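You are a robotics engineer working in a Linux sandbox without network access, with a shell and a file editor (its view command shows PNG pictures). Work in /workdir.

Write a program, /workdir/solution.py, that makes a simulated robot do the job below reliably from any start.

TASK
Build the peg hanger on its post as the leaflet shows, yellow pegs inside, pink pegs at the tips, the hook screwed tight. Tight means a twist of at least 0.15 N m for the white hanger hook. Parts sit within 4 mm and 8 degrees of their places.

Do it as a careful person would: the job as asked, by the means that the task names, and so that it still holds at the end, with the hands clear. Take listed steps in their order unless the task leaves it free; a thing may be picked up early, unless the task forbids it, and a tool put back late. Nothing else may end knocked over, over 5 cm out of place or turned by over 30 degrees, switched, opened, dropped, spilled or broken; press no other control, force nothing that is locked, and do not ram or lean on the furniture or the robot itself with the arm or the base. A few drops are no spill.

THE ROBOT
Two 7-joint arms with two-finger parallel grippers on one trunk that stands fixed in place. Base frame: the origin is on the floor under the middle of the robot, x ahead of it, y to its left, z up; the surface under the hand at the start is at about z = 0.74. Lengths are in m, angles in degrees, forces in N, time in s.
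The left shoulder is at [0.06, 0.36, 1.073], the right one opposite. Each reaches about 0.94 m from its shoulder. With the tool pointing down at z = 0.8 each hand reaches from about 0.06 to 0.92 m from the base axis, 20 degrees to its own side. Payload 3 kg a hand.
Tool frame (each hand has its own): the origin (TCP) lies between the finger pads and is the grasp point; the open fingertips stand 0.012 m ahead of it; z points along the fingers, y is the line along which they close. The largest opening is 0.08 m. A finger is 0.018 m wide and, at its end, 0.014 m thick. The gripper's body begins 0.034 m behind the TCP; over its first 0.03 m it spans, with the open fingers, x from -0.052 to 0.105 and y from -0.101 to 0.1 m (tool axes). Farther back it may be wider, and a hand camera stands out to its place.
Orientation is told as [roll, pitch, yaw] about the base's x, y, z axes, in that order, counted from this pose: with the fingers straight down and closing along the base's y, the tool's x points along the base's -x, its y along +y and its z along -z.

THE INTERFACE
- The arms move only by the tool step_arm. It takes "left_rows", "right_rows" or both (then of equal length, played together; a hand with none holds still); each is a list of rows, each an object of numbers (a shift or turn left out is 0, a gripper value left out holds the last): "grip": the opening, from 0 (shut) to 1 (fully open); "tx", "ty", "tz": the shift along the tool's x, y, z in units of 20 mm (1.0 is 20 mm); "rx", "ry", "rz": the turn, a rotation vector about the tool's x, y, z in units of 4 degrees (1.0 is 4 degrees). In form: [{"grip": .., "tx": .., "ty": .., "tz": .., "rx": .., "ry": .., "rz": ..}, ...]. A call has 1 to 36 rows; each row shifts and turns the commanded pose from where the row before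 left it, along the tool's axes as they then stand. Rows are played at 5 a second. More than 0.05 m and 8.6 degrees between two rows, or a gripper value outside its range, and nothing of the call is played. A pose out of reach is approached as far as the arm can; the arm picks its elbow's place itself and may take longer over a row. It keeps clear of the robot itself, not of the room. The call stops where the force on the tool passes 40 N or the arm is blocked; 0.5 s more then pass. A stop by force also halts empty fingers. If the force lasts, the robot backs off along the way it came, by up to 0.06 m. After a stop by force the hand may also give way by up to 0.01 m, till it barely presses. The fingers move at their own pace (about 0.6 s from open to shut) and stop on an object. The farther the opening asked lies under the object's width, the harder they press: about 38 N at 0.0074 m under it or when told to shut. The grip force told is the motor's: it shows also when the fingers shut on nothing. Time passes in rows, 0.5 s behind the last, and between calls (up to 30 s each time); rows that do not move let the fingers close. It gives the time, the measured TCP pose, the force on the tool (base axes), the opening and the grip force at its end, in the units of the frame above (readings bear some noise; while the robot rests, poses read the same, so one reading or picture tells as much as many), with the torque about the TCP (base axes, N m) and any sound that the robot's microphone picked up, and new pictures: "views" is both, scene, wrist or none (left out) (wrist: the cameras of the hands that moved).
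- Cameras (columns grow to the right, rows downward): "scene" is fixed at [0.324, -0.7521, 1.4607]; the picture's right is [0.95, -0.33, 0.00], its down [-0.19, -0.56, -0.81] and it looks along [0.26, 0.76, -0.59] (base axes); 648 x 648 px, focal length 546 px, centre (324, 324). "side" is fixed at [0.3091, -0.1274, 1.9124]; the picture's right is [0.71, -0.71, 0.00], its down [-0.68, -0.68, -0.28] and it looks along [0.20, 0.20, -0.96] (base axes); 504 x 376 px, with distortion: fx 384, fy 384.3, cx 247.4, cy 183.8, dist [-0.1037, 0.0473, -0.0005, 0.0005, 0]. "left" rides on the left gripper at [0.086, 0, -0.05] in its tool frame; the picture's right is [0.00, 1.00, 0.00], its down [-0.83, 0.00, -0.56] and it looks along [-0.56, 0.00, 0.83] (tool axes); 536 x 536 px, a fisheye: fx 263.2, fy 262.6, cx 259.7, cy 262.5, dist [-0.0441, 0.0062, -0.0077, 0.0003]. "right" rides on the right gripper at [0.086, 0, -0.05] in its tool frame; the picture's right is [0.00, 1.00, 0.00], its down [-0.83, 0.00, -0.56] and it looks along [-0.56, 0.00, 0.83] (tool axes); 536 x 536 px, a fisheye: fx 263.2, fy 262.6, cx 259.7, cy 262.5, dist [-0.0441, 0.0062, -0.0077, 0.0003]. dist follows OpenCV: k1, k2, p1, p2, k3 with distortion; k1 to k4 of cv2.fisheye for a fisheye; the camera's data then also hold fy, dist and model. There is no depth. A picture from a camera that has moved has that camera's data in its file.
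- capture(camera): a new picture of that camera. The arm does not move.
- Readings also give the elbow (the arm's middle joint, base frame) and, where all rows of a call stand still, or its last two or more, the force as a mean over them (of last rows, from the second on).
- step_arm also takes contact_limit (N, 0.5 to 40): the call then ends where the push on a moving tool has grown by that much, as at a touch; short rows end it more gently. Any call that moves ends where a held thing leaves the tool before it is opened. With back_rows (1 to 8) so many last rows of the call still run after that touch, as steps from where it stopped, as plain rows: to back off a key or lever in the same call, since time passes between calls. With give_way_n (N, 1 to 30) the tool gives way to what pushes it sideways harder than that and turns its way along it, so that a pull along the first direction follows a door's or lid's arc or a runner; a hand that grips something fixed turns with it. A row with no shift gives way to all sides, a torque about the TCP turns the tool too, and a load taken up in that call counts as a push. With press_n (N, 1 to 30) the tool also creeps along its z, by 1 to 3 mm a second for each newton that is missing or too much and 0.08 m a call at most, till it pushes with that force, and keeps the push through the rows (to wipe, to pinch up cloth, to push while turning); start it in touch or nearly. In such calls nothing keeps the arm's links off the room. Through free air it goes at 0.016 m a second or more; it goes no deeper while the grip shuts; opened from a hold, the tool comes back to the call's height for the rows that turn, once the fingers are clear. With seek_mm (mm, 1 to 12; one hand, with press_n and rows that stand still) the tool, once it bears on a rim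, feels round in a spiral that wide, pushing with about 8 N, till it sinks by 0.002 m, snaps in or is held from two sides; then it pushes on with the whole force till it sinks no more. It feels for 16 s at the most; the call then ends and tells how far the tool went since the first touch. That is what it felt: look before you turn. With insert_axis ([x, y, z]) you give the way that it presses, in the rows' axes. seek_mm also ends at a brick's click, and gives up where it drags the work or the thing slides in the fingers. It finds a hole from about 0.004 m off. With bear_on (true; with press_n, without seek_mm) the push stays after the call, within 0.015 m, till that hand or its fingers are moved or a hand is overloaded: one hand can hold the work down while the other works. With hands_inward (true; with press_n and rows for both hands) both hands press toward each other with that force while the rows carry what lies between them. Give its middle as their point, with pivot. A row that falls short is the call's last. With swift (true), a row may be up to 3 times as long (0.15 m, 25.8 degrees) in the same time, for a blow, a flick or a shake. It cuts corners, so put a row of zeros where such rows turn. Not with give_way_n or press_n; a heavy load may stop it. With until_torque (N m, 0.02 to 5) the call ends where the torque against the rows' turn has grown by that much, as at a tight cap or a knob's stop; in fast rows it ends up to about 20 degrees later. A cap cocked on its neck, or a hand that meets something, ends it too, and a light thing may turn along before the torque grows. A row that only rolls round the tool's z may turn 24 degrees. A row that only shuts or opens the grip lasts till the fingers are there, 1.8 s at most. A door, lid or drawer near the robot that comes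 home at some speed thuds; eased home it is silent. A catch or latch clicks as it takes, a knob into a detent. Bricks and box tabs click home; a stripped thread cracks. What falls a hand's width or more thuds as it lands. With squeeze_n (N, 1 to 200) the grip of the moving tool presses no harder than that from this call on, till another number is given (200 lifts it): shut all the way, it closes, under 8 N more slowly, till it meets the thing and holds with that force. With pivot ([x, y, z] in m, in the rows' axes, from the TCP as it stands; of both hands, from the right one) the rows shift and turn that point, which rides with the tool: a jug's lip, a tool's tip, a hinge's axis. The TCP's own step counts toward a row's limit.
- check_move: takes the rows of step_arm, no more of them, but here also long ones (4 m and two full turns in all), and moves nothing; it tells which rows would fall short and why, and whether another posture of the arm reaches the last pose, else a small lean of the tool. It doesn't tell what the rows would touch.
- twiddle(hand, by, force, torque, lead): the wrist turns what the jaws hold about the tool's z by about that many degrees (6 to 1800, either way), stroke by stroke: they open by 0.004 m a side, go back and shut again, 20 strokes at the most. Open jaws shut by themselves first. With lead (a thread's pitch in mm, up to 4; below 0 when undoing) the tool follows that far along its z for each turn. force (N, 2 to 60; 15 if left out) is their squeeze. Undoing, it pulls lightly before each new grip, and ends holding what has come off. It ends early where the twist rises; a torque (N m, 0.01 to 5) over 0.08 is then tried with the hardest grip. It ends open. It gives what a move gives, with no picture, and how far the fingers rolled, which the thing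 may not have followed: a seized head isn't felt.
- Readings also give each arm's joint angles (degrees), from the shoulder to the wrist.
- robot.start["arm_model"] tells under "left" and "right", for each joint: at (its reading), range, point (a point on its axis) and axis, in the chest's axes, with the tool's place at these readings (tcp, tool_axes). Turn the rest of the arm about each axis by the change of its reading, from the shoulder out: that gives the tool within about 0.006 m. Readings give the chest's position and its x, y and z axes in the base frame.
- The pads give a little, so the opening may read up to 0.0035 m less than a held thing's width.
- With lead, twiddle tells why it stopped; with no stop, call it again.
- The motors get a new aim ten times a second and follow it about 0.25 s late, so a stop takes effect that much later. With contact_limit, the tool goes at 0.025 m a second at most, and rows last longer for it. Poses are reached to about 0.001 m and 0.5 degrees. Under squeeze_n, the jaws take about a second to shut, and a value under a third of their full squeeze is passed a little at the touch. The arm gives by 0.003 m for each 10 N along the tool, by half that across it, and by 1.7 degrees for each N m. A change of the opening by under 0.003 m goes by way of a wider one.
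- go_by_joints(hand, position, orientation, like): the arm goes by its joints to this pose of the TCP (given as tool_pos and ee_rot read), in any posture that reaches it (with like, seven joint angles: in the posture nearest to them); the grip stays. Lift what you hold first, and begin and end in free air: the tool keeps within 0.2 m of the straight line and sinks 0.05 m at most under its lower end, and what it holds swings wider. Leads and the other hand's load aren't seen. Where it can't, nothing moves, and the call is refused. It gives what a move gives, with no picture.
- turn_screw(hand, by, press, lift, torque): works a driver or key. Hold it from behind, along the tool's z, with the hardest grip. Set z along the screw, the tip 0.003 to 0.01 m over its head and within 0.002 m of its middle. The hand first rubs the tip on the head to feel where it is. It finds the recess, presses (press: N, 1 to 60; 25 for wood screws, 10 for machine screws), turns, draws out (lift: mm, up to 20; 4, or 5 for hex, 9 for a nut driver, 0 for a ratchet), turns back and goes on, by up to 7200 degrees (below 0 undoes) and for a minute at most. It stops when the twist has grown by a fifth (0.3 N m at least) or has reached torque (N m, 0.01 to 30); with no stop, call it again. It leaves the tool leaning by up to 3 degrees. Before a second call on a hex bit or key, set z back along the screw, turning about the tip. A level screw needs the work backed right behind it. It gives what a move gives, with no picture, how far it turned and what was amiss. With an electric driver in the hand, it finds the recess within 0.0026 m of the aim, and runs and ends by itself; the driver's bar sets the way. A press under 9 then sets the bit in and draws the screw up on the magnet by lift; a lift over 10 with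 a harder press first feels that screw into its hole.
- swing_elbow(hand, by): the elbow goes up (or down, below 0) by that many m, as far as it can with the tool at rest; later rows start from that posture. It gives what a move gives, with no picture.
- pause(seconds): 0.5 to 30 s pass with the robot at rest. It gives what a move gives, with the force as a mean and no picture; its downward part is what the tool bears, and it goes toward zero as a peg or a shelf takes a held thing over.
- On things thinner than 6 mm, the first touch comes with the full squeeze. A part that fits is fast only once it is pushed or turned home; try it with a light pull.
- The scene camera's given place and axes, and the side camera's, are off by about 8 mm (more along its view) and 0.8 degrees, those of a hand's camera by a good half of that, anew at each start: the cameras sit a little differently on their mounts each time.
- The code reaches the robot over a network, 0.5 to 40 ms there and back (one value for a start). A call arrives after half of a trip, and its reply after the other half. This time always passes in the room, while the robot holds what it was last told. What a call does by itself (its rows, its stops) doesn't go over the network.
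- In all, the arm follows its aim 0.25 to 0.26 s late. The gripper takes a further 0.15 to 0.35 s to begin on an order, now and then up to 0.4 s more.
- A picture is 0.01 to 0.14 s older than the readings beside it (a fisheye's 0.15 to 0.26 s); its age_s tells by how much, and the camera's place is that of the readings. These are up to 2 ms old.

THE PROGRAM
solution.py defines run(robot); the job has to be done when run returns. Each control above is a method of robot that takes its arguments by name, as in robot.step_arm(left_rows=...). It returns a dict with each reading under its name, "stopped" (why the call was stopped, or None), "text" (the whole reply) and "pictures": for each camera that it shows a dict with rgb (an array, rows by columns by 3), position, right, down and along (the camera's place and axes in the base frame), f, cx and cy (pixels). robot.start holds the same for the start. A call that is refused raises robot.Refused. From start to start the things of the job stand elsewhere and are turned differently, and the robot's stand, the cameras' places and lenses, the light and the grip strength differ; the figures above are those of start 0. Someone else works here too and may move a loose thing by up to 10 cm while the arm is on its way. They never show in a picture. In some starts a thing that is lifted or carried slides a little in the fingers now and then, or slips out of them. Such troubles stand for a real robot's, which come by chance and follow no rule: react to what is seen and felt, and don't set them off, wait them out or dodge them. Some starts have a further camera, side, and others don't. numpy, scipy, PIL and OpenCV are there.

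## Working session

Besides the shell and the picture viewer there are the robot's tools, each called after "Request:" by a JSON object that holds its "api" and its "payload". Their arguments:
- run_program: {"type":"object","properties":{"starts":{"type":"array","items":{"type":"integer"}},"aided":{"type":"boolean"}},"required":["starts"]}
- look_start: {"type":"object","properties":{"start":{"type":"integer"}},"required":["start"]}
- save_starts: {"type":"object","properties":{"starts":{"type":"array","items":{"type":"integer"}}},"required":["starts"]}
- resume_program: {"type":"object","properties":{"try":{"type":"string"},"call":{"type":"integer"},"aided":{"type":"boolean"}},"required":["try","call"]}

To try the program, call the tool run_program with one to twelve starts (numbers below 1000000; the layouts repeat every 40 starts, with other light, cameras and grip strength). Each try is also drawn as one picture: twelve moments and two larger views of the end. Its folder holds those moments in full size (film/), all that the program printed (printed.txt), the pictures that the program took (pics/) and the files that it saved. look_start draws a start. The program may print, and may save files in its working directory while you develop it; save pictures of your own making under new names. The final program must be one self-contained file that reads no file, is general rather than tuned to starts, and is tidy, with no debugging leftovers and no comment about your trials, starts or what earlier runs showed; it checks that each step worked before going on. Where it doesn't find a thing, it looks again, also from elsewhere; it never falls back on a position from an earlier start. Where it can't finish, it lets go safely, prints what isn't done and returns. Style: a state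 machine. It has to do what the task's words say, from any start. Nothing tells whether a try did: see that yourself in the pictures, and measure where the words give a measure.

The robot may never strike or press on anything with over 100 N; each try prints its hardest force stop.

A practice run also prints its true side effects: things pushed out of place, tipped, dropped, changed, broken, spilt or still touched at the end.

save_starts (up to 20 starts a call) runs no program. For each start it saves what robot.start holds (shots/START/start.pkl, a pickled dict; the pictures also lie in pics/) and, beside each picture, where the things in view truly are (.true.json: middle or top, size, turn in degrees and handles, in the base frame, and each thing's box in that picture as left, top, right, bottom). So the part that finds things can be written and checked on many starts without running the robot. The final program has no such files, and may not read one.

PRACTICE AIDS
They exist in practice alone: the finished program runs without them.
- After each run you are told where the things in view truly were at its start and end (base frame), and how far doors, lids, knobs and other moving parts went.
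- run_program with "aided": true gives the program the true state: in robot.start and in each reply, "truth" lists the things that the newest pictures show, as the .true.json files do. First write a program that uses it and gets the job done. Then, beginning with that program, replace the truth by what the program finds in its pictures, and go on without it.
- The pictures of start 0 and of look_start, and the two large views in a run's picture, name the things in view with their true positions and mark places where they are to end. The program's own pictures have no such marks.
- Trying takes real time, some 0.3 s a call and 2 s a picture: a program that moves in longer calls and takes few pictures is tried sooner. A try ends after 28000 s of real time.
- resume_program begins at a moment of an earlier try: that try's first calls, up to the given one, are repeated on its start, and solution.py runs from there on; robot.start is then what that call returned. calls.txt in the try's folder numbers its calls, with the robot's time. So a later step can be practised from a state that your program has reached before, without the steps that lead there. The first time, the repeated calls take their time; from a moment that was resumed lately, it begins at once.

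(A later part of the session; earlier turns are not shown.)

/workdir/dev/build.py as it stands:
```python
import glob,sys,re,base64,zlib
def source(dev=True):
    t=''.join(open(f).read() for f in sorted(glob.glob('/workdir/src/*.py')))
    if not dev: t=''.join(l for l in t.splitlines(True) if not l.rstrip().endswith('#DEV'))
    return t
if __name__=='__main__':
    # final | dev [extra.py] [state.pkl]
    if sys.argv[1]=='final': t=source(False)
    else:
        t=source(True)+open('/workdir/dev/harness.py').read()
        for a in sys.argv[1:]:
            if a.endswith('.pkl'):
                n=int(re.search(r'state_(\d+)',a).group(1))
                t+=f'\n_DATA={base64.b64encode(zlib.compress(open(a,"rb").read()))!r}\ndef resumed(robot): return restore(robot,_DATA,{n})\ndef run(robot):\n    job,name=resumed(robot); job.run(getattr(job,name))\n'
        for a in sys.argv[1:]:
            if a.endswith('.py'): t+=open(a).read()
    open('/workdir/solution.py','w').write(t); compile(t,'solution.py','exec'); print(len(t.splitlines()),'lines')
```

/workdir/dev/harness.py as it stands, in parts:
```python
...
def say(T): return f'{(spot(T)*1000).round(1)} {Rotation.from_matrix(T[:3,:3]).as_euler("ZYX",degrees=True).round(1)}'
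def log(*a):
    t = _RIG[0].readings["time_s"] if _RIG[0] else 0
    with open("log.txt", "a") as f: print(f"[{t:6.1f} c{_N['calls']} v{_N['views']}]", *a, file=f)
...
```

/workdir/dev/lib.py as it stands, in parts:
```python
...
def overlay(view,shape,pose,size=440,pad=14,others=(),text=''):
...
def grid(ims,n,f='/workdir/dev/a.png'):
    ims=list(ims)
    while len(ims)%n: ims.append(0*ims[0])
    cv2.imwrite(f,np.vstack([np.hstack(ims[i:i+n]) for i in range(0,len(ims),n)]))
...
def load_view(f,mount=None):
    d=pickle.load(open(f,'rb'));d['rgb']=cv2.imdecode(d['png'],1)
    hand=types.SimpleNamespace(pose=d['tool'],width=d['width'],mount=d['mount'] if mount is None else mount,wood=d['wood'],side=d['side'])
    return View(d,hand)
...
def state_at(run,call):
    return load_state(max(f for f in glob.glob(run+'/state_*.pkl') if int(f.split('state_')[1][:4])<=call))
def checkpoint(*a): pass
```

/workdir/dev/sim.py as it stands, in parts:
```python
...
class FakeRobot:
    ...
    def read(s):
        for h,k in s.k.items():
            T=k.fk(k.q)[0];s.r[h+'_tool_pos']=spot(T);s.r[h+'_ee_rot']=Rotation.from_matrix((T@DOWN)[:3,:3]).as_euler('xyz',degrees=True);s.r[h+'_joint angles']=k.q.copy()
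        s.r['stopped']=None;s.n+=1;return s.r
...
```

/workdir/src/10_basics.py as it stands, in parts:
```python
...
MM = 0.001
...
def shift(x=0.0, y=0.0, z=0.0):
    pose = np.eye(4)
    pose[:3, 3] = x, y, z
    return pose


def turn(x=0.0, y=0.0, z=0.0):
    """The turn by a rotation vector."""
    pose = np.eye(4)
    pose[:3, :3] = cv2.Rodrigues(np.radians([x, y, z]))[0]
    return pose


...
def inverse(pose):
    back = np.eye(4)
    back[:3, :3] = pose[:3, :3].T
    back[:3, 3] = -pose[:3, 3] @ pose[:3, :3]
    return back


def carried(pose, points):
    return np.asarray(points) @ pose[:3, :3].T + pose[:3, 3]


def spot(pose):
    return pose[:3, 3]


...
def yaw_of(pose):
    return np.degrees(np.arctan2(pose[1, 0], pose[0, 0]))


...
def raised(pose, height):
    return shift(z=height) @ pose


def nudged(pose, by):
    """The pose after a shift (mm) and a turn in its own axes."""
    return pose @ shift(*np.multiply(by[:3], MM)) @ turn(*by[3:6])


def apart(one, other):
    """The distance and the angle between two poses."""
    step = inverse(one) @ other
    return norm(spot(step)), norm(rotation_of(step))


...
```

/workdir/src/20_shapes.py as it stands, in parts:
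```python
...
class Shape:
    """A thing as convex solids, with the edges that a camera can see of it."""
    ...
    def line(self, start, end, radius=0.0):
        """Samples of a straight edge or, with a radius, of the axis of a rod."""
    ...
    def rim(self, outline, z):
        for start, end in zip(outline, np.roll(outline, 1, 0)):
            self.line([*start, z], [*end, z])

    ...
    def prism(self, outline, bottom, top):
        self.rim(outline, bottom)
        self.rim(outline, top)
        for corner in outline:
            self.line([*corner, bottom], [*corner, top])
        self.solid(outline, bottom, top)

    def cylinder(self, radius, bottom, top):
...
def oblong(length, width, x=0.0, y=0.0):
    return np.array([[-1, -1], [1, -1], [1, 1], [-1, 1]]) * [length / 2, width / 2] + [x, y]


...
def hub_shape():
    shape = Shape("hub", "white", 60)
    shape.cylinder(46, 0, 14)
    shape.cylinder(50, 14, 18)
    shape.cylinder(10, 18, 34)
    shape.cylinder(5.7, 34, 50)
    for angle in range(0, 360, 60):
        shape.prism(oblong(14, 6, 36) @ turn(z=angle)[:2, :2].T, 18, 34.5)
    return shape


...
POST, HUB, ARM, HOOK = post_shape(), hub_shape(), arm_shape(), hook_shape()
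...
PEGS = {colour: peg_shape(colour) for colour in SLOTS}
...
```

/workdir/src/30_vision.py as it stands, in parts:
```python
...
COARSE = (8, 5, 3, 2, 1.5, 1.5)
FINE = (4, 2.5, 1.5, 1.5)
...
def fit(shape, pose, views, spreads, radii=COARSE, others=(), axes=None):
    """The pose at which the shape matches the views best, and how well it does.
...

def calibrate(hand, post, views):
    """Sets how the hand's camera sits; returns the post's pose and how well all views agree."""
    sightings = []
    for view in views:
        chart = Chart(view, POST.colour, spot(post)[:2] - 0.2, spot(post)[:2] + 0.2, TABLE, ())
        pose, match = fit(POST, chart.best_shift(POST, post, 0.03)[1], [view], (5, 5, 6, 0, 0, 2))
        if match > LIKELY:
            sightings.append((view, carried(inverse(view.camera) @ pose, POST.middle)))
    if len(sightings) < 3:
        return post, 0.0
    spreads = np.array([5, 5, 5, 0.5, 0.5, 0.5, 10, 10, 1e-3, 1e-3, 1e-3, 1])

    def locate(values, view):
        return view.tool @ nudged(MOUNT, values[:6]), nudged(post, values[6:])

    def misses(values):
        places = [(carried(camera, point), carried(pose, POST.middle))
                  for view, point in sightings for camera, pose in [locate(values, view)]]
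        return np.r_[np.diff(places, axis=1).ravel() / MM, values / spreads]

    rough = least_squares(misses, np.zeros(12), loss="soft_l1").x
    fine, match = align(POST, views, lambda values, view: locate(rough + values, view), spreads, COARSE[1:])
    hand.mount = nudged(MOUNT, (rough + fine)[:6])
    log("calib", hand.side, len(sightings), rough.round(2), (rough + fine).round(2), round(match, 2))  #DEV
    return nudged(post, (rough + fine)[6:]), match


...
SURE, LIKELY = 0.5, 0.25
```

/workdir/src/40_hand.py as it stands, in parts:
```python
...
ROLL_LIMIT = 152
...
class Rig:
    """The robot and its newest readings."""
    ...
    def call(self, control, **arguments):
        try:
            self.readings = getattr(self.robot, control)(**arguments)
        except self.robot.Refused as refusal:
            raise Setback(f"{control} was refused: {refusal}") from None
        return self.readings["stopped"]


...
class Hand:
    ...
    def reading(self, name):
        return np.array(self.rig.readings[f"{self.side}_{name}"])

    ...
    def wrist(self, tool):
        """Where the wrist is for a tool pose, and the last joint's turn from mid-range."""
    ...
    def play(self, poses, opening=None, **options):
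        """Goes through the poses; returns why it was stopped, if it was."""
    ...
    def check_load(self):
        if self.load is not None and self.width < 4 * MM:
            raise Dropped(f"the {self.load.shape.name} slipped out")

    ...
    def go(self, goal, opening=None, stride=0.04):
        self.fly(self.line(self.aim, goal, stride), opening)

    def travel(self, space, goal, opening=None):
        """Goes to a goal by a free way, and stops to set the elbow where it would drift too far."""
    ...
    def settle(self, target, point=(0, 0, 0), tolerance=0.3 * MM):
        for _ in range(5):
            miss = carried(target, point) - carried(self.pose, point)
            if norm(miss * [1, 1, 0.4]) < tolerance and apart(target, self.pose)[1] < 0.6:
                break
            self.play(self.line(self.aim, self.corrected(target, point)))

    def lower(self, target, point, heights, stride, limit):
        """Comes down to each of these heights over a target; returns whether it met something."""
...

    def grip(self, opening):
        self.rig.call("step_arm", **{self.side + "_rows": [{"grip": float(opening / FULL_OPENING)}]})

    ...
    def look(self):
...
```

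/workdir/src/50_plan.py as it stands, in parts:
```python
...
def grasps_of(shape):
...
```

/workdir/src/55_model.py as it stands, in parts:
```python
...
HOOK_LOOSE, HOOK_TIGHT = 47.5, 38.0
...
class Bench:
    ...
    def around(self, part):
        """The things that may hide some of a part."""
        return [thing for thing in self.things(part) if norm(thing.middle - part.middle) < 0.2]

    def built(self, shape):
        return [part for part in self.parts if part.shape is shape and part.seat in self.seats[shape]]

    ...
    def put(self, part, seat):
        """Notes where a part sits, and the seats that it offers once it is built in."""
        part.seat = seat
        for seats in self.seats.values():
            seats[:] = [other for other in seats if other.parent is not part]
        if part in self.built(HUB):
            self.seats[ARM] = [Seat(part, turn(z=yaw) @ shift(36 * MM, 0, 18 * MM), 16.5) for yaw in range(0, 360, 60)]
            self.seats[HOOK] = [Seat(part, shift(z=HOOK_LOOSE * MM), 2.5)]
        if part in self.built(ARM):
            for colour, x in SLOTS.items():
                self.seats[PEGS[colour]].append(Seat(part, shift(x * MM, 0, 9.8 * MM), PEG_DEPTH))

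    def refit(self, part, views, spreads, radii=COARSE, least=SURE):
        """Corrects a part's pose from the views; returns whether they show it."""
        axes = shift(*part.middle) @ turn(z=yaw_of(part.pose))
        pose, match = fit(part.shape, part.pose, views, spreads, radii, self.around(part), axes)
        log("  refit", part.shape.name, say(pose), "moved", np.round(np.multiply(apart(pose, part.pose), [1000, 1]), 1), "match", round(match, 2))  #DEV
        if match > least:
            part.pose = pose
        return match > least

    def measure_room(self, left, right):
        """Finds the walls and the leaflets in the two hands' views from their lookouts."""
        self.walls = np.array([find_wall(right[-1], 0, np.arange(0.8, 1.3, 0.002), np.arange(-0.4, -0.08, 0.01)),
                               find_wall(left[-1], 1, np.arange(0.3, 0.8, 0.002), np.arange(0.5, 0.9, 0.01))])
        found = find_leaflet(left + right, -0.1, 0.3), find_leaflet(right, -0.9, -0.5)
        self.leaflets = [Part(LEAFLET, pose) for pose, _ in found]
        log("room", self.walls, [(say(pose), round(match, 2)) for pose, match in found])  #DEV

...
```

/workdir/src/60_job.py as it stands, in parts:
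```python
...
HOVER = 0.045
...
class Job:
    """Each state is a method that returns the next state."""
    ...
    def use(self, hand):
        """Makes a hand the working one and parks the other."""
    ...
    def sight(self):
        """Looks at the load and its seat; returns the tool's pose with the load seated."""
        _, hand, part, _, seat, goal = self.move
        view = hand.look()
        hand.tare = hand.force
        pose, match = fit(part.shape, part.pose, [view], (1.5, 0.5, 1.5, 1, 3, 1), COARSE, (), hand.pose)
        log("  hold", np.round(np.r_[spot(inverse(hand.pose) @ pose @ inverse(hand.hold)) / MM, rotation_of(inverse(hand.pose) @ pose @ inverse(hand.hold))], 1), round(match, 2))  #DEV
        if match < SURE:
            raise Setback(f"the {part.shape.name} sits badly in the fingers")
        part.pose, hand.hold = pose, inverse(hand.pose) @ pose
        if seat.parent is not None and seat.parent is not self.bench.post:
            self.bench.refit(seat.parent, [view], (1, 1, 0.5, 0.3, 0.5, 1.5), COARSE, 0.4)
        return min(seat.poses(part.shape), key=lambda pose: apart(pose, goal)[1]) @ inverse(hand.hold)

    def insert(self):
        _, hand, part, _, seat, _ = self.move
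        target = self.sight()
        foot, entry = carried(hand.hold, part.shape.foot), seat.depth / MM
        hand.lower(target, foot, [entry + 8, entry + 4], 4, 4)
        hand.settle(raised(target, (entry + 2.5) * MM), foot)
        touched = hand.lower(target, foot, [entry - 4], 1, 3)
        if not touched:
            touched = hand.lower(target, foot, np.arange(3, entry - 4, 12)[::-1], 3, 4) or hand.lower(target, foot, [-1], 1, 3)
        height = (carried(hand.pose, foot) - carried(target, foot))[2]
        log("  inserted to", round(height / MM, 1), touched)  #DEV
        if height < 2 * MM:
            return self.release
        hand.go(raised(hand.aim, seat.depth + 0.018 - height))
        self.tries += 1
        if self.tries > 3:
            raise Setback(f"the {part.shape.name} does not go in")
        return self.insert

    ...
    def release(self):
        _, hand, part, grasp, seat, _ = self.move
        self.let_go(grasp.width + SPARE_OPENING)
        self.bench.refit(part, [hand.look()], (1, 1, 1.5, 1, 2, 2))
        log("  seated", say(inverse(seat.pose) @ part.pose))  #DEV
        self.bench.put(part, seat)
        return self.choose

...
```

```bash
cd /workdir; grep -v "STATE\|STOPPED\|lower" runs/015_start1/log.txt | cut -c1-470
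```

```text
[ 271.6 c212 v1]   hold [ 0.   0.2 -0.6 -0.3 -0.2  0.2] 0.81
[ 271.6 c212 v1]   refit hub [710.3 149.4 817.4] [30.5 -0.  -0.1] moved [0.3 0. ] match 0.7
[ 278.4 c219 v1] off 0 0 [-0.7 -0.3 20.9] -> [-0.7  0.  17.6] [ 0.2 -0.1  2.1] True
[ 284.0 c225 v1] off 0 0.8 [-0.1  1.  21.4] -> [-0.2  0.6 17.7] [-0.5  0.4  1.1] True
[ 291.1 c233 v1] off 0 -0.8 [-0.6 -0.1 21.5] -> [ 0.5  0.  15.3] [-0.5  1.   1.6] False
[ 298.2 c241 v1] off 0.8 0 [ 1.2 -0.5 20.6] -> [ 0.8  0.4 13.5] [-1.4 -0.1  0.5] False
[ 302.5 c245 v1] off -0.8 0 [-0.8 -0.1 21.6] -> [-0.4 -0.5 17.8] [0.4 0.8 1.2] True
[ 309.4 c253 v1] off 0 1.6 [-0.1  1.  21.9] -> [-0.   0.8 17.5] [1.8 0.6 5.2] False
[ 316.2 c261 v1] off 0 -1.6 [-0.3 -1.3 20.3] -> [-0.2 -0.6 17.8] [-0.1  1.4  1.8] True
[ 326.4 c269 v1] seek 1.5 1.5 [ 1.5  1.3 19.7] -> [0.6 0.5 0.6] [ 0.5 -0.3  2.2] time_s: 326.4 left_tool_pos: [0.6562, 0.1789, 0.8488] left_ee_rot: [-0.4, 0.0, -28.6] left_wrist_force: [-0.7, 0.6, 0.8] left_mean force: [0.48, -0.09, 0.99] left_ft_torque: [-0.04, -0.01, -0.02] left_gripper_width: 0.0153 left_finger_force: 45.4 left_joint angles: [27.2, 30.9, -10.8, 110.8, 9.5, 39.2, -18.1] left_elbow: [0.2741
[ 329.4 c272 v2]   hold [ 0.   0.   0.  -0.3 -0.1 -0.2] 0.82
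[ 329.4 c272 v2]   refit hub [710.1 149.5 817.4] [30.5  0.  -0.1] moved [0.2 0. ] match 0.67
[ 341.6 c278 v2] seek -1.5 -1.5 [-1.2 -1.6 19.9] -> [ 0.2 -2.   0.6] [0.1 1.  0.4] time_s: 341.6 left_tool_pos: [0.6585, 0.182, 0.8489] left_ee_rot: [-0.7, 0.3, -31.9] left_wrist_force: [-0.8, -0.6, 0.7] left_mean force: [-0.82, -0.08, 1.7] left_ft_torque: [0.0, -0.05, 0.02] left_gripper_width: 0.0153 left_finger_force: 44.9 left_joint angles: [25.8, 31.1, -9.7, 110.2, 8.7, 39.9, -21.1] left_elbow: [0.2761, 0.
[ 344.5 c281 v3]   hold [-0.  -0.   0.  -0.4 -0.  -0. ] 0.82
[ 344.5 c281 v3]   refit hub [710.6 149.3 817.5] [30.5  0.  -0.1] moved [0.5 0. ] match 0.71
[ 356.5 c287 v3] seek 0 2 [-0.6  2.1 19.8] -> [0.6 1.  0.8] [ 0.1 -0.2  0.8] time_s: 356.5 left_tool_pos: [0.6557, 0.1783, 0.8488] left_ee_rot: [-0.9, -0.4, -28.2] left_wrist_force: [0.5, 0.3, 0.6] left_mean force: [-0.54, 1.01, 3.55] left_ft_torque: [0.04, -0.03, -0.02] left_gripper_width: 0.0153 left_finger_force: 45.6 left_joint angles: [25.9, 30.6, -9.4, 111.1, 9.1, 38.8, -17.6] left_elbow: [0.2716, 
[ 359.4 c290 v4]   hold [ 0.   0.  -0.  -0.2 -0.  -0. ] 0.83
[ 359.4 c290 v4]   refit hub [710.4 149.4 817.5] [30.5  0.  -0.1] moved [0.3 0. ] match 0.57
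```

```bash
cd /workdir; cat > dev/t1.py <<'E'
from lib import *
def hub(sh,top,ins,stud=50):
    shape = Shape("hub", "white", 60)
    shape.cylinder(46, 0, 14);shape.cylinder(50, 14, 18);shape.cylinder(10, 18, 34);shape.cylinder(5.7, 34, stud)
    for angle in range(0, 360, 60):
        R=turn(z=angle)[:2, :2].T
        shape.prism(oblong(14, 6, 36) @ R, 18, sh)
        if top: shape.rim(oblong(14-2*ins,6-2*ins,36)@R,top)
    return shape
cases=[]
for r,n,c,held in (('014_start0',16,67,1),('014_start1',16,57,1),('014_start1',17,73,0),('014_start1',25,135,0),('014_start1',15,51,0),('014_start0',15,61,0)):
    r='/workdir/runs/'+r;j=state_at(r,c);v=load_view(r+f'/view_{n:03d}.pkl');p=[p for p in j.bench.parts if p.shape is HUB][0]
    P=v.tool@j.hand.hold if held else p.pose
    for i in range(4): P,m=fit(HUB,P,[v],(1.5,1.5,1.5,1,1,1))
    cases.append((v,P,[o for o in j.bench.around(p) if o.shape is not POST]))
for a in ((34.5,0,0),(34,0,0),(34.5,36,1),(34.5,36,1.5),(34,36,1),(34,36,1.5),(35,36,1),(34.5,35.5,1),(34,35.5,1.2),(33.5,36,1.2)):
    S=hub(*a);t=time.time();ms=[fit(S,P,[v],(1,1,1,.5,.5,1),FINE,o)[1] for v,P,o in cases];print(a,np.round(ms,2),round(np.mean(ms),3),round(time.time()-t,2))
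v,P,o=cases[2];S=hub(34.5,36,1.2);grid([overlay(v,S,fit(S,P,[v],(1,1,1,.5,.5,1),FINE,o)[0],700) for v,P,o in (cases[1],cases[3])],2)
E
cd dev; python t1.py
```

```text
(34.5, 0, 0) [0.69 0.73 0.78 0.24 0.75 0.75] 0.657 0.11
(34, 0, 0) [0.63 0.73 0.78 0.24 0.71 0.7 ] 0.631 0.11
(34.5, 36, 1) [0.66 0.7  0.74 0.23 0.71 0.75] 0.632 0.11
(34.5, 36, 1.5) [0.7  0.74 0.78 0.24 0.73 0.74] 0.656 0.12
(34, 36, 1) [0.6  0.66 0.74 0.23 0.67 0.71] 0.602 0.12
(34, 36, 1.5) [0.67 0.74 0.76 0.24 0.7  0.71] 0.636 0.11
(35, 36, 1) [0.72 0.73 0.74 0.24 0.71 0.72] 0.642 0.1
(34.5, 35.5, 1) [0.66 0.7  0.74 0.24 0.7  0.72] 0.628 0.11
(34, 35.5, 1.2) [0.62 0.7  0.73 0.24 0.69 0.67] 0.61 0.1
(33.5, 36, 1.2) [0.64 0.66 0.71 0.24 0.66 0.65] 0.593 0.1
```

View /workdir/dev/a.png

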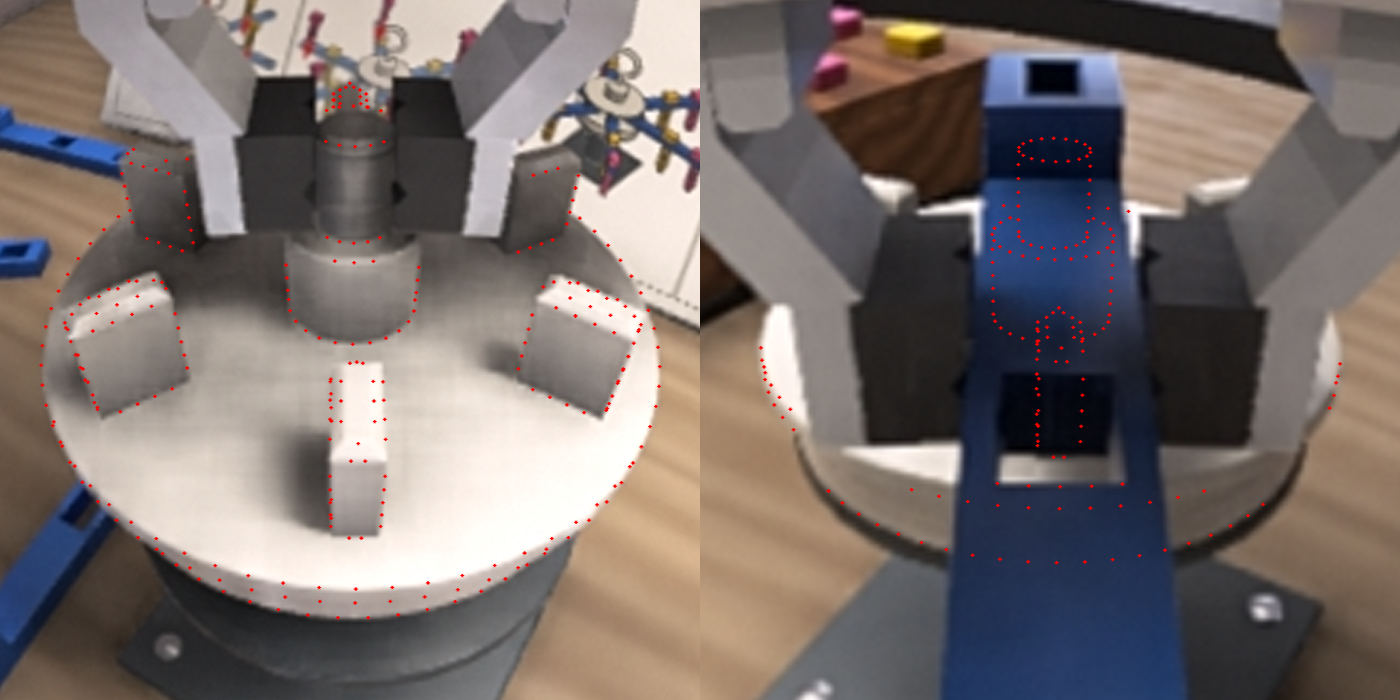

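```bash
cd /workdir; python - <<'E'
p='src/20_shapes.py';t=open(p).read()
t=t.replace('''        shape.prism(oblong(14, 6, 36) @ turn(z=angle)[:2, :2].T, 18, 34.5)
''','''        shape.prism(oblong(14, 6, 36) @ turn(z=angle)[:2, :2].T, 18, 34.6)
        shape.rim(oblong(11, 3, 36) @ turn(z=angle)[:2, :2].T, 36)
''')
open(p,'w').write(t)

p='src/30_vision.py';t=open(p).read()
t=t.replace('''def calibrate(hand''','''def best_fit(shape, pose, views, spreads, others, axes):
    """Like fit, but starts anew from poses around the best one for as long as that helps."""
    steps = np.diag(spreads)[np.array(spreads) >= 1.5]
    best = fit(shape, pose, views, spreads, COARSE, others, axes)
    for _ in range(4):
        moved = best[0] @ inverse(pose) @ axes
        starts = [nudged(moved, step) for step in np.r_[1.5 * steps, -1.5 * steps, 0 * steps[:1]]]
        rival = max((fit(shape, start @ inverse(axes) @ pose, views, spreads, COARSE[1:], others, start)
                     for start in starts), key=lambda item: item[1], default=best)
        if rival[1] < best[1] + 0.03:
            break
        best = rival
    return best


def calibrate(hand''')
open(p,'w').write(t)

p='src/55_model.py';t=open(p).read()
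a=t.index('    def refit(');b=t.index('    def measure_room')
t=t[:a]+'''    def move(self, part, pose):
        """Gives a part a new pose; what sits in it goes along."""
        for other in self.parts:
            if other.seat is not None and other.seat.parent is part:
                self.move(other, pose @ inverse(part.pose) @ other.pose)
        part.pose = pose

    def refit(self, part, views, spreads, least=SURE):
        """Corrects a part's pose from the views; returns whether they show it."""
        axes = shift(*spot(part.pose)) @ turn(z=yaw_of(part.pose))
        pose, match = best_fit(part.shape, part.pose, views, spreads, self.around(part), axes)
        log("  refit", part.shape.name, say(pose), "moved", np.round(np.multiply(apart(pose, part.pose), [1000, 1]), 1), "match", round(match, 2))  #DEV
        if match > least:
            self.move(part, pose)
        return match > least

'''+t[b:]
t=t.replace("shift(36 * MM, 0, 18 * MM), 16.5)","shift(36 * MM, 0, 18 * MM), 18)")
open(p,'w').write(t)

p='src/40_hand.py';t=open(p).read()
t=t.replace('''    def grip(self''','''    def seek(self):
        """Feels round for the way in, then pushes home."""
        down = (self.aim[:3, :3].T @ [0, 0, -1]).tolist()
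        self.rig.call("step_arm", **{self.side + "_rows": [{}] * 3}, press_n=3, seek_mm=3, insert_axis=down)
        log("    seek", self.rig.readings["text"][-400:].replace("\\n", " "))  #DEV
        self.aim = self.pose
        self.check_load()

    def grip(self''')
open(p,'w').write(t)

p='src/60_job.py';t=open(p).read()
t=t.replace('''fit(part.shape, part.pose, [view], (1.5, 0.5, 1.5, 1, 3, 1), COARSE, (), hand.pose)''','''best_fit(part.shape, part.pose, [view], (1.5, 0.5, 2, 1, 3, 1.5), (), hand.pose)''')
t=t.replace('''        if seat.parent is not None and seat.parent is not self.bench.post:
            self.bench.refit(seat.parent, [view], (1, 1, 0.5, 0.3, 0.5, 1.5), COARSE, 0.4)
''','''        if part.shape in PEGS.values() and seat.parent is not None:
            self.bench.refit(seat.parent, [view], (1, 1.5, 0.5, 0.3, 1, 2), 0.4)
''')
a=t.index('        touched = hand.lower(target, foot, [entry - 4]');b=t.index('        if height < 2 * MM')
t=t[:a]+'''
        def height():
            return (carried(hand.pose, foot) - carried(target, foot))[2]

        if not (hand.lower(target, foot, [entry - 4], 1, 3)
                or hand.lower(target, foot, np.arange(3, entry - 4, 12)[::-1], 3, 4)):
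            hand.lower(target, foot, [-1], 1, 3)
        log("  inserted to", round(height() / MM, 1))  #DEV
        if height() > 2 * MM and part.shape not in PEGS.values():
            hand.seek()
            log("  sought to", round(height() / MM, 1))  #DEV
'''+t[b:]
t=t.replace("if height < 2 * MM","if height() < 2 * MM").replace("0.018 - height))","0.018 - height()))")
t=t.replace('''        self.bench.refit(part, [hand.look()], (1, 1, 1.5, 1, 2, 2))
''','''        view = hand.look()
        if part.shape is ARM and seat.parent is not None:
            self.bench.refit(seat.parent, [view], (0.3, 0.3, 0.3, 0.2, 0.2, 1.5))
        self.bench.refit(part, [view], (1, 1, 1.5, 1, 2, 2))
''')
open(p,'w').write(t)
E
cat > dev/x_a.py <<'E'

def screw(self):
    hook=self.bench.built(HOOK)[0];hand=self.hands[0];self.use(hand)
    grasps=[g for g in grasps_of(HOOK) if g.cost==0]
    for stroke in range(12):
        grasp=max(grasps,key=lambda g:(abs(hand.wrist(hook.pose@g.tool)[1])<ROLL_LIMIT)*(200+hand.wrist(hook.pose@g.tool)[1]))
        tool=hook.pose@grasp.tool
        if stroke==0:
            self.travel(raised(tool,HOVER),.07);self.bench.refit(hook,[hand.look()],(1,1,1.5,1,1,3));tool=hook.pose@grasp.tool
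            hand.go(raised(tool,.002),stride=.015)
        else:
            hand.play(hand.line(hand.aim,tool,twist=8))
        hand.settle(tool);hand.tare=hand.force;hand.grip(0)
        roll=hand.wrist(hand.pose)[1];z0=hand.pose[2,3]
        log('stroke',stroke,'roll',round(roll),'w',hand.width,say(hand.pose),hand.force,hand.reading('ft_torque'))
        hold=inverse(hand.pose)@hook.pose
        by=min(180,roll+148)
        left=(hook.pose[2,3]-self.bench.built(HUB)[0].pose[2,3])/MM-HOOK_TIGHT
        if left>2.2:
            r=self.rig.call('step_arm',left_rows=[{'rz':by/48}]*12,press_n=3,until_torque=.25)
            log(' fast',round(left,1),say(hand.pose),hand.force,hand.reading('ft_torque'))
        else:
            for k in range(int(by/12)):
                r=self.rig.call('step_arm',left_rows=[{'rz':1}]*3,press_n=3,until_torque=.25)
                log(' slow',say(hand.pose),hand.force,hand.reading('ft_torque'),hand.width)
                if r or abs(hand.reading('ft_torque')[2])>.3: break
        hand.aim=hand.pose;P=hand.pose@hold;hook.pose=shift(*spot(hook.pose)[:2],P[2,3])@turn(z=yaw_of(P))
        hand.grip(.07)
        if r or abs(hand.reading('ft_torque')[2])>.3: break
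    hand.go(raised(hand.aim,HOVER));v=hand.look();self.bench.refit(hook,[v],(1,1,1.5,1,1,3))
    self.bench.refit(self.bench.built(HUB)[0],[v],(.3,.3,.3,.2,.2,1.5))
    for a in self.bench.built(ARM): self.bench.refit(a,[v],(1,1.5,.5,.3,1,2))
    self.tight=True
    checkpoint(self,self.choose)
Job.screw=screw
E
python dev/build.py dev runs/014_start1/state_0210_insert.pkl dev/x_a.py
```

```text
1577 lines
```

Request:
{"api": "resume_program", "payload": {"try": "014_start1", "call": 210}}

```text
start 1: the program ran to its end; ended at 517 s after 181 calls; force stops 0; side effects: none; picture: runs/016_start1/film.png
truly, at the start (base frame, m): white hanger hub middle [0.573, 0.123, 0.765], turned -154.0 degrees; blue hanger arm middle [0.851, 0.208, 0.75], turned -88.0 degrees; yellow hanger peg middle [0.505, -0.023, 0.778], turned -104.0 degrees; pink hanger peg middle [0.492, -0.072, 0.778], turned -104.0 degrees; blue hanger arm middle [0.558, 0.412, 0.75], turned 42.0 degrees; yellow hanger peg middle [0.524, -0.132, 0.778], turned -104.0 degrees; pink hanger peg middle [0.549, -0.035, 0.778], turned -104.0 degrees; blue hanger arm middle [0.69, 0.237, 0.75], turned 3.0 degrees; yellow hanger peg middle [0.48, -0.12, 0.778], turned -104.0 degrees; pink hanger peg middle [0.537, -0.083, 0.778], turned -104.0 degrees; blue hanger arm middle [0.479, 0.277, 0.75], turned 118.0 degrees; yellow hanger peg middle [0.581, -0.095, 0.778], turned -104.0 degrees; pink hanger peg middle [0.594, -0.046, 0.778], turned -104.0 degrees; blue hanger arm middle [0.754, 0.405, 0.75], turned -64.0 degrees; yellow hanger peg middle [0.569, -0.143, 0.778], turned -104.0 degrees; pink hanger peg middle [0.614, -0.155, 0.778], turned -104.0 degrees
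truly, at the end (base frame, m): white hanger hub middle [0.71, 0.15, 0.843], turned -155.0 degrees; blue hanger arm middle [0.634, 0.201, 0.846], turned 146.0 degrees; yellow hanger peg middle [0.505, -0.023, 0.778], turned -104.0 degrees; pink hanger peg middle [0.492, -0.072, 0.778], turned -104.0 degrees; blue hanger arm middle [0.785, 0.098, 0.846], turned -34.0 degrees; yellow hanger peg middle [0.524, -0.132, 0.778], turned -104.0 degrees; pink hanger peg middle [0.549, -0.035, 0.778], turned -104.0 degrees; blue hanger arm middle [0.793, 0.189, 0.846], turned 26.0 degrees; yellow hanger peg middle [0.48, -0.12, 0.778], turned -104.0 degrees; pink hanger peg middle [0.537, -0.083, 0.778], turned -104.0 degrees; blue hanger arm middle [0.717, 0.241, 0.846], turned 86.0 degrees; yellow hanger peg middle [0.581, -0.095, 0.778], turned -104.0 degrees; pink hanger peg middle [0.594, -0.046, 0.778], turned -104.0 degrees; blue hanger arm middle [0.628, 0.11, 0.846], turned -154.0 degrees; yellow hanger peg middle [0.569, -0.143, 0.778], turned -104.0 degrees; pink hanger peg middle [0.614, -0.155, 0.778], turned -104.0 degrees
```

```bash
cd /workdir; grep -v "STATE\|STOPPED\|lower" runs/016_start1/log.txt | cut -c1-260
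```

```text
[ 271.6 c212 v1]   hold [ 0.   0.2 -0.6 -0.4 -0.3  0.2] 0.79
[ 278.5 c220 v1]   inserted to 17.6
[ 283.4 c221 v1]     seek right_elbow: [-0.1483, -0.2337, 1.2922] left joints allow a turn about the tool's z of: [230.0, -160.0] the left tool went since the first touch: [-0.0006, 0.0001, -0.0169] chest position: [-0.0, -0.0001, 1.073] chest axes: [[1.0, 0.0
[ 283.4 c221 v1]   sought to 0.8
[ 286.6 c225 v2]   refit hub [710.5 149.6 817.7] [30.6  0.  -0.1] moved [0.4 0.1] match 0.68
[ 286.6 c225 v2]   refit arm [679.  167.4 836.6] [150.5   2.1   0. ] moved [0.5 1.9] match 0.84
[ 286.6 c225 v2]   seated [0.2 0.  1. ] [-0.   2.  -0.1]
[ 286.6 c225 v2] move left arm [857.5 467.2 740. ] [-88.9   0.    0. ] -> [485.8 130.  740. ] [180.   0.   0.] cost 5.6 grasp [ 0.1  0.  25.8] [ -90.   20. -180.]
[ 291.9 c228 v3]   refit arm [856.  468.7 740. ] [-89.2   0.    0. ] moved [2.1 0.3] match 0.91
[ 296.4 c232 v3]   grip 0.0198 [ 0.2 -0.6 -0.5]
[ 303.0 c236 v4]   hold [-1.3  0.3  0.9  0.5 -0.2  0.5] 0.91
[ 310.3 c244 v4]   inserted to -0.3
[ 313.7 c248 v5]   refit arm [485.4 129.7 739.1] [-1.795e+02 -6.000e-01  1.000e-01] moved [0.8 0.4] match 0.93
[ 313.7 c248 v5]   seated [ 0.4  0.3 -0.9] [ 0.5 -0.6  0.1]
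[ 313.7 c248 v5] move left arm [485.4 129.7 739.1] [-1.795e+02 -6.000e-01  1.000e-01] -> [710.9 113.6 835.8] [-89.4   0.    0. ] cost 1.5 grasp [25.   0.  13.5] [180.   0. 180.]
[ 318.6 c251 v6]   refit arm [485.1 130.3 739. ] [-1.79e+02 -6.00e-01  1.00e-01] moved [0.7 0.5] match 0.95
[ 323.8 c256 v6]   grip 0.0149 [ 0.6 -0.7  1.4]
[ 329.6 c260 v7]   hold [-0.6  0.3 -0.9  0.1  0.5 -0.1] 0.89
[ 336.8 c268 v7]   inserted to 16.7
[ 341.3 c269 v7]     seek 5] right_elbow: [-0.1482, -0.2353, 1.2945] left joints allow a turn about the tool's z of: [160.0, -210.0] the left tool went since the first touch: [0.0, -0.0001, -0.0164] chest position: [-0.0, -0.0001, 1.073] chest axes: [[1.0, 0.0
[ 341.3 c269 v7]   sought to -0.1
[ 344.5 c273 v8]   refit hub [710.3 150.  817.5] [30.8 -0.1 -0.1] moved [0.6 0.2] match 0.67
[ 344.5 c273 v8]   refit arm [710.7 113.9 835.2] [-89.8   1.7   0. ] moved [0.4 1.6] match 0.92
[ 344.5 c273 v8]   seated [ 0.2 -0.1 -0.2] [-0.6  1.8 -0.1]
[ 344.5 c273 v8] move left arm [517.2 374.4 740. ] [41.5  0.   0. ] -> [741.7 132.5 835.5] [-29.2   0.    0. ] cost 1.5 grasp [25.   0.  13.5] [180.   0. 180.]
[ 350.8 c276 v9]   refit arm [516.3 375.3 740.1] [41.5  0.   0. ] moved [1.3 0.1] match 0.97
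[ 356.1 c281 v9]   grip 0.0149 [0.7 0.5 0.1]
[ 361.9 c285 v10]   hold [-0.6  0.3  0.1  0.1 -0.1  0.1] 0.88
[ 372.3 c295 v10]   inserted to 0.3
[ 375.7 c299 v11]   refit hub [710.1 150.3 817.1] [30.8 -0.1  0.2] moved [0.4 0.3] match 0.75
[ 375.7 c299 v11]   refit arm [741.7 132.4 835.4] [-29.4   1.9  -0.2] moved [0.6 2.1] match 0.92
[ 375.7 c299 v11]   seated [ 0.3 -0.2  0.4] [-0.2  1.8 -0.4]
[ 375.7 c299 v11] move right hook [876.7 -99.3 740. ] [-60.4   0.    0. ] -> [710.1 150.1 864.6] [-89.2   0.    0. ] cost 8.1 grasp [ 0.   0.  71.7] [ -90.   30. -180.]
[ 386.1 c303 v12]   refit hook [876.3 -99.3 739.3] [-59.3   0.    0. ] moved [0.8 1.1] match 0.68
[ 392.2 c308 v12]   grip 0.0492 [0.2 1.1 0.5]
[ 397.4 c312 v13]   hold [-0.9  0.3  0.1 -0.2  0.5  0.1] 0.63
[ 405.3 c320 v13]   inserted to 0.3
[ 408.6 c324 v14]   refit hook [710.5 150.1 864.4] [-88.7  -0.1  -0.1] moved [0.6 0.6] match 0.64
[ 408.6 c324 v14]   seated [ 0.3 -0.2 -0.2] [-119.5   -0.3   -0.2]
[ 417.4 c328 v15]   refit hook [709.9 149.9 864.5] [-88.3   0.2  -0.2] moved [0.6 0.5] match 0.73
[ 424.6 c335 v15] stroke 0 roll -25 w 0.008 [709.8 149.9 956.4] [ 9.180e+01 -1.000e-01 -1.798e+02] [ 0.  -0.8 -0.6] [-0.02  0.    0.  ]
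[ 427.5 c336 v15]  fast 9.3 [710.  150.  955.4] [ -31.4    0.2 -179.7] [-0.1 -1.1  1.9] [ 0.03 -0.05  0.03]
[ 437.7 c342 v15] stroke 1 roll 32 w 0.008 [709.8 150.  954.8] [ 148.7    0.2 -179.8] [0.7 0.1 0.1] [-0.03  0.02  0.01]
[ 440.6 c343 v15]  fast 8.3 [709.9 149.5 953.7] [-3.15e+01 -1.00e-01  1.80e+02] [ 1.4 -0.6  2.1] [ 0.03  0.03 -0.03]
[ 449.3 c347 v15] stroke 2 roll 31 w 0.0083 [709.9 149.9 953.2] [148.5   0.2 179.8] [-0.4 -0.8 -0.4] [ 0.07 -0.02  0.02]
[ 452.2 c348 v15]  fast 7.2 [710.  149.9 951.9] [-3.120e+01 -1.000e-01  1.799e+02] [ 0.  -1.5  2.6] [-0.01  0.03 -0.01]
[ 463.8 c356 v15] stroke 3 roll 31 w 0.008 [710.5 149.7 952.2] [ 148.6    0.3 -179.9] [-0.4  0.6  1. ] [0.   0.   0.02]
[ 466.7 c357 v15]  fast 5.9 [710.1 149.8 950.8] [-3.080e+01 -1.000e-01  1.797e+02] [-1.8  0.8  2. ] [0.05 0.08 0.07]
[ 478.6 c365 v15] stroke 4 roll 32 w 0.0082 [709.5 150.4 951.2] [ 1.491e+02 -1.000e-01  1.799e+02] [-1.1  2.   1.1] [0.07 0.07 0.03]
[ 481.5 c366 v15]  fast 4.6 [709.9 149.6 949.8] [ -31.     0.4 -179.8] [1.2 0.  4.3] [ 0.02  0.16 -0.04]
[ 493.4 c374 v15] stroke 5 roll 32 w 0.0079 [710.2 149.7 949.8] [ 149.2    0.  -180. ] [0.8 0.1 0.2] [-0.02  0.03  0.  ]
[ 496.3 c375 v15]  fast 3.2 [709.6 150.3 948.3] [-3.09e+01 -1.00e-01  1.80e+02] [ 1.  -0.5  2.7] [ 0.04  0.   -0.04]
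[ 506.3 c381 v15] stroke 6 roll 32 w 0.008 [709.9 149.8 948.1] [148.9  -0.2 179.8] [-0.4  0.5  0.3] [-0.01 -0.01 -0.02]
[ 507.4 c382 v15]  slow [710.  149.8 948. ] [136.8  -0.2 179.8] [-0.9  1.1  3.2] [-0.01  0.03  0.01] 0.008
[ 508.5 c383 v15]  slow [710.  149.9 947.9] [124.8  -0.2 180. ] [-1.4  0.   2.5] [ 0.01 -0.01 -0.01] 0.008
[ 509.6 c384 v15]  slow [710.1 150.  947.6] [112.9  -0.2 180. ] [0.4 0.5 2.7] [ 0.05  0.05 -0.02] 0.008
[ 510.8 c385 v15]  slow [710.2 150.  947.5] [ 100.8   -0.2 -180. ] [-1.1 -0.8  3.1] [-0.01  0.    0.01] 0.008
[ 511.9 c386 v15]  slow [710.2 150.  947.4] [ 89.   -0.2 180. ] [0.3 0.1 2.4] [0.01 0.01 0.01] 0.008
[ 513.3 c387 v15]  slow [710.1 150.1 947.3] [  77.5    0.  -179.7] [ 0.4 -0.7  1.2] [0.   0.02 0.05] 0.008
[ 516.7 c391 v16]   refit hook [709.9 150.  855.6] [-1.019e+02  2.000e-01 -1.000e-01] moved [0.5 0.6] match 0.78
[ 516.7 c391 v16]   refit hub [709.9 150.2 817.2] [28.6 -0.2  0.2] moved [0.3 2.3] match 0.69
[ 516.7 c391 v16]   refit arm [739.1 129.1 835.5] [-34.6  -0.   -0.2] moved [2.5 3.5] match 0.97
[ 516.7 c391 v16]   refit arm [676.9 134.4 835.5] [-153.9   -0.    -0.4] moved [2.3 3. ] match 0.96
[ 516.7 c391 v16]   refit arm [680.7 170.5 836.2] [146.3   0.3  -0.2] moved [2.3 2.8] match 0.91
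[ 516.7 c391 v16]   refit arm [713.1 185.6 836.4] [85.8  1.4  0.4] moved [2.4 2.6] match 0.78
[ 516.7 c391 v16]   refit arm [707.  113.2 835. ] [-94.6   0.1   0. ] moved [2.1 3.2] match 0.91
[ 516.7 c391 v16]   refit arm [740.1 164.  836.2] [25.   2.1  0.1] moved [3.2 3.4] match 0.73
```

```bash
cd /workdir; grep "STOPPED" runs/016_start1/log.txt | tail -1 | cut -c1-300; tail -7 runs/016_start1/calls.txt; cat > dev/x_b.py <<'E'

def run(robot):
    rig=Rig(robot)
    def show(tag):
        r=rig.readings
        log(tag,r['left_ee_rot'][2],r['left_tool_pos'][2],r['left_ft_torque'],r['left_gripper_width'],[k for k in r if 'mean' in k or 'sound' in k])
    show('start')
    for k in range(34):
        rig.call('step_arm',left_rows=[{'rz':.375}]);show(k)
        if abs(rig.readings['left_ft_torque'][2])>1.2: break
    rig.call('pause',seconds=.5);show('p');log(rig.readings['text'][:700])
    for k in range(6):
        rig.call('step_arm',left_rows=[{'rz':-.5}]);show(k)
E
python dev/build.py dev dev/x_b.py
```

```text
[ 513.3 c387 v15]   STOPPED stopped in row 3 (left hand): the torque grew by the amount asked; the commanded pose is now the measured one
385 510.8 s step_arm
386 511.9 s step_arm
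387 513.3 s step_arm
388 514.8 s step_arm
389 515.7 s step_arm
390 516.7 s pause
391 516.7 s capture
1550 lines
```

Request:
{"api": "resume_program", "payload": {"try": "016_start1", "call": 386}}

```text
start 1: the program ran to its end; ended at 537 s after 35 calls; force stops 0; side effects: hanger hook is still touched; picture: runs/017_start1/film.png
truly, at the start (base frame, m): white hanger hub middle [0.573, 0.123, 0.765], turned -154.0 degrees; blue hanger arm middle [0.851, 0.208, 0.75], turned -88.0 degrees; yellow hanger peg middle [0.505, -0.023, 0.778], turned -104.0 degrees; pink hanger peg middle [0.492, -0.072, 0.778], turned -104.0 degrees; blue hanger arm middle [0.558, 0.412, 0.75], turned 42.0 degrees; yellow hanger peg middle [0.524, -0.132, 0.778], turned -104.0 degrees; pink hanger peg middle [0.549, -0.035, 0.778], turned -104.0 degrees; blue hanger arm middle [0.69, 0.237, 0.75], turned 3.0 degrees; yellow hanger peg middle [0.48, -0.12, 0.778], turned -104.0 degrees; pink hanger peg middle [0.537, -0.083, 0.778], turned -104.0 degrees; blue hanger arm middle [0.479, 0.277, 0.75], turned 118.0 degrees; yellow hanger peg middle [0.581, -0.095, 0.778], turned -104.0 degrees; pink hanger peg middle [0.594, -0.046, 0.778], turned -104.0 degrees; blue hanger arm middle [0.754, 0.405, 0.75], turned -64.0 degrees; yellow hanger peg middle [0.569, -0.143, 0.778], turned -104.0 degrees; pink hanger peg middle [0.614, -0.155, 0.778], turned -104.0 degrees
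truly, at the end (base frame, m): white hanger hub middle [0.71, 0.15, 0.843], turned -157.0 degrees; blue hanger arm middle [0.637, 0.206, 0.846], turned 143.0 degrees; yellow hanger peg middle [0.505, -0.023, 0.778], turned -104.0 degrees; pink hanger peg middle [0.492, -0.072, 0.778], turned -104.0 degrees; blue hanger arm middle [0.782, 0.094, 0.846], turned -37.0 degrees; yellow hanger peg middle [0.524, -0.132, 0.778], turned -104.0 degrees; pink hanger peg middle [0.549, -0.035, 0.778], turned -104.0 degrees; blue hanger arm middle [0.795, 0.185, 0.846], turned 23.0 degrees; yellow hanger peg middle [0.48, -0.12, 0.778], turned -104.0 degrees; pink hanger peg middle [0.537, -0.083, 0.778], turned -104.0 degrees; blue hanger arm middle [0.722, 0.241, 0.846], turned 83.0 degrees; yellow hanger peg middle [0.581, -0.095, 0.778], turned -104.0 degrees; pink hanger peg middle [0.594, -0.046, 0.778], turned -104.0 degrees; blue hanger arm middle [0.625, 0.115, 0.846], turned -157.0 degrees; yellow hanger peg middle [0.569, -0.143, 0.778], turned -104.0 degrees; pink hanger peg middle [0.614, -0.155, 0.778], turned -104.0 degrees
```

```bash
cd /workdir; cut -c1-260 runs/017_start1/log.txt
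```

```text
[   0.0 c0 v0] start -91.0 0.9474 [-0.03, 0.02, -0.01] 0.0083 []
[ 512.6 c1 v0] 0 -92.7 0.9474 [0.0, -0.01, -0.03] 0.0083 []
[ 513.3 c2 v0] 1 -94.3 0.9474 [-0.01, 0.01, 0.01] 0.0083 []
[ 514.0 c3 v0] 2 -95.4 0.9473 [-0.02, 0.04, 0.03] 0.0083 []
[ 514.7 c4 v0] 3 -97.2 0.9473 [0.0, 0.06, 0.05] 0.0083 []
[ 515.4 c5 v0] 4 -98.5 0.9473 [0.0, -0.01, 0.07] 0.0083 []
[ 516.1 c6 v0] 5 -99.9 0.9473 [0.0, -0.01, 0.08] 0.0083 []
[ 516.8 c7 v0] 6 -101.2 0.9473 [0.0, -0.01, 0.17] 0.0083 []
[ 517.5 c8 v0] 7 -102.8 0.9473 [0.02, 0.02, 0.26] 0.0083 []
[ 518.2 c9 v0] 8 -104.0 0.9473 [0.05, -0.01, 0.29] 0.0084 []
[ 518.9 c10 v0] 9 -105.4 0.9473 [0.02, 0.04, 0.42] 0.0084 []
[ 519.6 c11 v0] 10 -107.0 0.9473 [0.01, 0.0, 0.45] 0.0084 []
[ 520.3 c12 v0] 11 -108.1 0.9473 [-0.02, 0.01, 0.53] 0.0083 []
[ 521.0 c13 v0] 12 -109.5 0.9473 [0.02, 0.02, 0.57] 0.0083 []
[ 521.7 c14 v0] 13 -110.8 0.9473 [0.02, 0.0, 0.66] 0.0083 []
[ 522.4 c15 v0] 14 -112.2 0.9473 [-0.01, -0.01, 0.74] 0.0084 []
[ 523.1 c16 v0] 15 -113.5 0.9473 [0.02, 0.02, 0.8] 0.0084 []
[ 523.8 c17 v0] 16 -114.9 0.9473 [-0.01, -0.02, 0.8] 0.009 []
[ 524.5 c18 v0] 17 -116.6 0.9473 [-0.04, -0.02, 0.89] 0.009 []
[ 525.2 c19 v0] 18 -118.0 0.9473 [-0.05, -0.03, 0.88] 0.0094 []
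[ 526.0 c20 v0] 19 -119.3 0.9473 [-0.05, 0.01, 1.0] 0.0099 []
[ 526.7 c21 v0] 20 -120.6 0.9473 [-0.06, 0.03, 0.96] 0.0101 []
[ 527.5 c22 v0] 21 -122.1 0.9472 [-0.1, 0.03, 1.02] 0.0107 []
[ 528.2 c23 v0] 22 -123.7 0.9474 [0.0, 0.03, 1.03] 0.0113 []
[ 528.9 c24 v0] 23 -125.2 0.9474 [-0.2, 0.05, 1.06] 0.0115 []
[ 529.6 c25 v0] 24 -126.6 0.9474 [-0.14, 0.08, 1.08] 0.0117 []
[ 530.3 c26 v0] 25 -127.9 0.9474 [-0.04, 0.05, 1.19] 0.0121 []
[ 531.0 c27 v0] 26 -129.3 0.9474 [-0.02, 0.11, 1.16] 0.0123 []
[ 531.7 c28 v0] 27 -130.7 0.9474 [-0.11, 0.1, 1.22] 0.0131 []
[ 532.7 c29 v0] p -130.8 0.9474 [-0.1, 0.09, 1.15] 0.0131 ['left_mean force', 'right_mean force']
[ 532.7 c29 v0] time_s: 532.7
left_tool_pos: [0.7103, 0.1508, 0.9474]
left_ee_rot: [-0.1, -0.1, -130.8]
left_wrist_force: [-0.5, 3.2, 4.0]
left_mean force: [-0.57, 2.43, 3.24]
left_ft_torque: [-0.1, 0.09, 1.15]
left_gripper_width: 0.0131
left_finger_force: 44.5
left_joint angles: [7.6, 31.3, 12.1, 93.5, -7.4, 56.2, -108.6]
left_elbow: [0.2874, 0.3119, 1.3006]
right_tool_pos: [0.2953, -0.3964, 1.1467]
right_ee_rot: [0.1, 0.0, -0.3]
right_wrist_force: [-0.1, 0.5, -0.5]
right_mean force: [0.3, 0.06, 0.08]
right_ft_torque: [0.0, 0.01, 0.0]
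right_gripper_width: 0.0614
right_finger_force: 0.1
right_joint angles: [14.6, -64.2, -15.4, 154.7, -13.7, 88.7, 8.4]
right_elbow: [-0.1737, -0.4438, 1.2816]
chest position: 
[ 533.4 c30 v0] 0 -129.8 0.9474 [0.0, 0.05, 0.9] 0.0128 []
[ 534.1 c31 v0] 1 -127.6 0.9473 [0.02, 0.01, 0.85] 0.012 []
[ 534.8 c32 v0] 2 -125.8 0.9473 [0.06, 0.09, 0.82] 0.0113 []
[ 535.5 c33 v0] 3 -123.8 0.9472 [0.13, 0.08, 0.81] 0.0109 []
[ 536.2 c34 v0] 4 -122.0 0.9472 [-0.05, 0.04, 0.71] 0.0098 []
[ 536.9 c35 v0] 5 -120.1 0.9471 [-0.04, 0.05, 0.71] 0.0095 []
```

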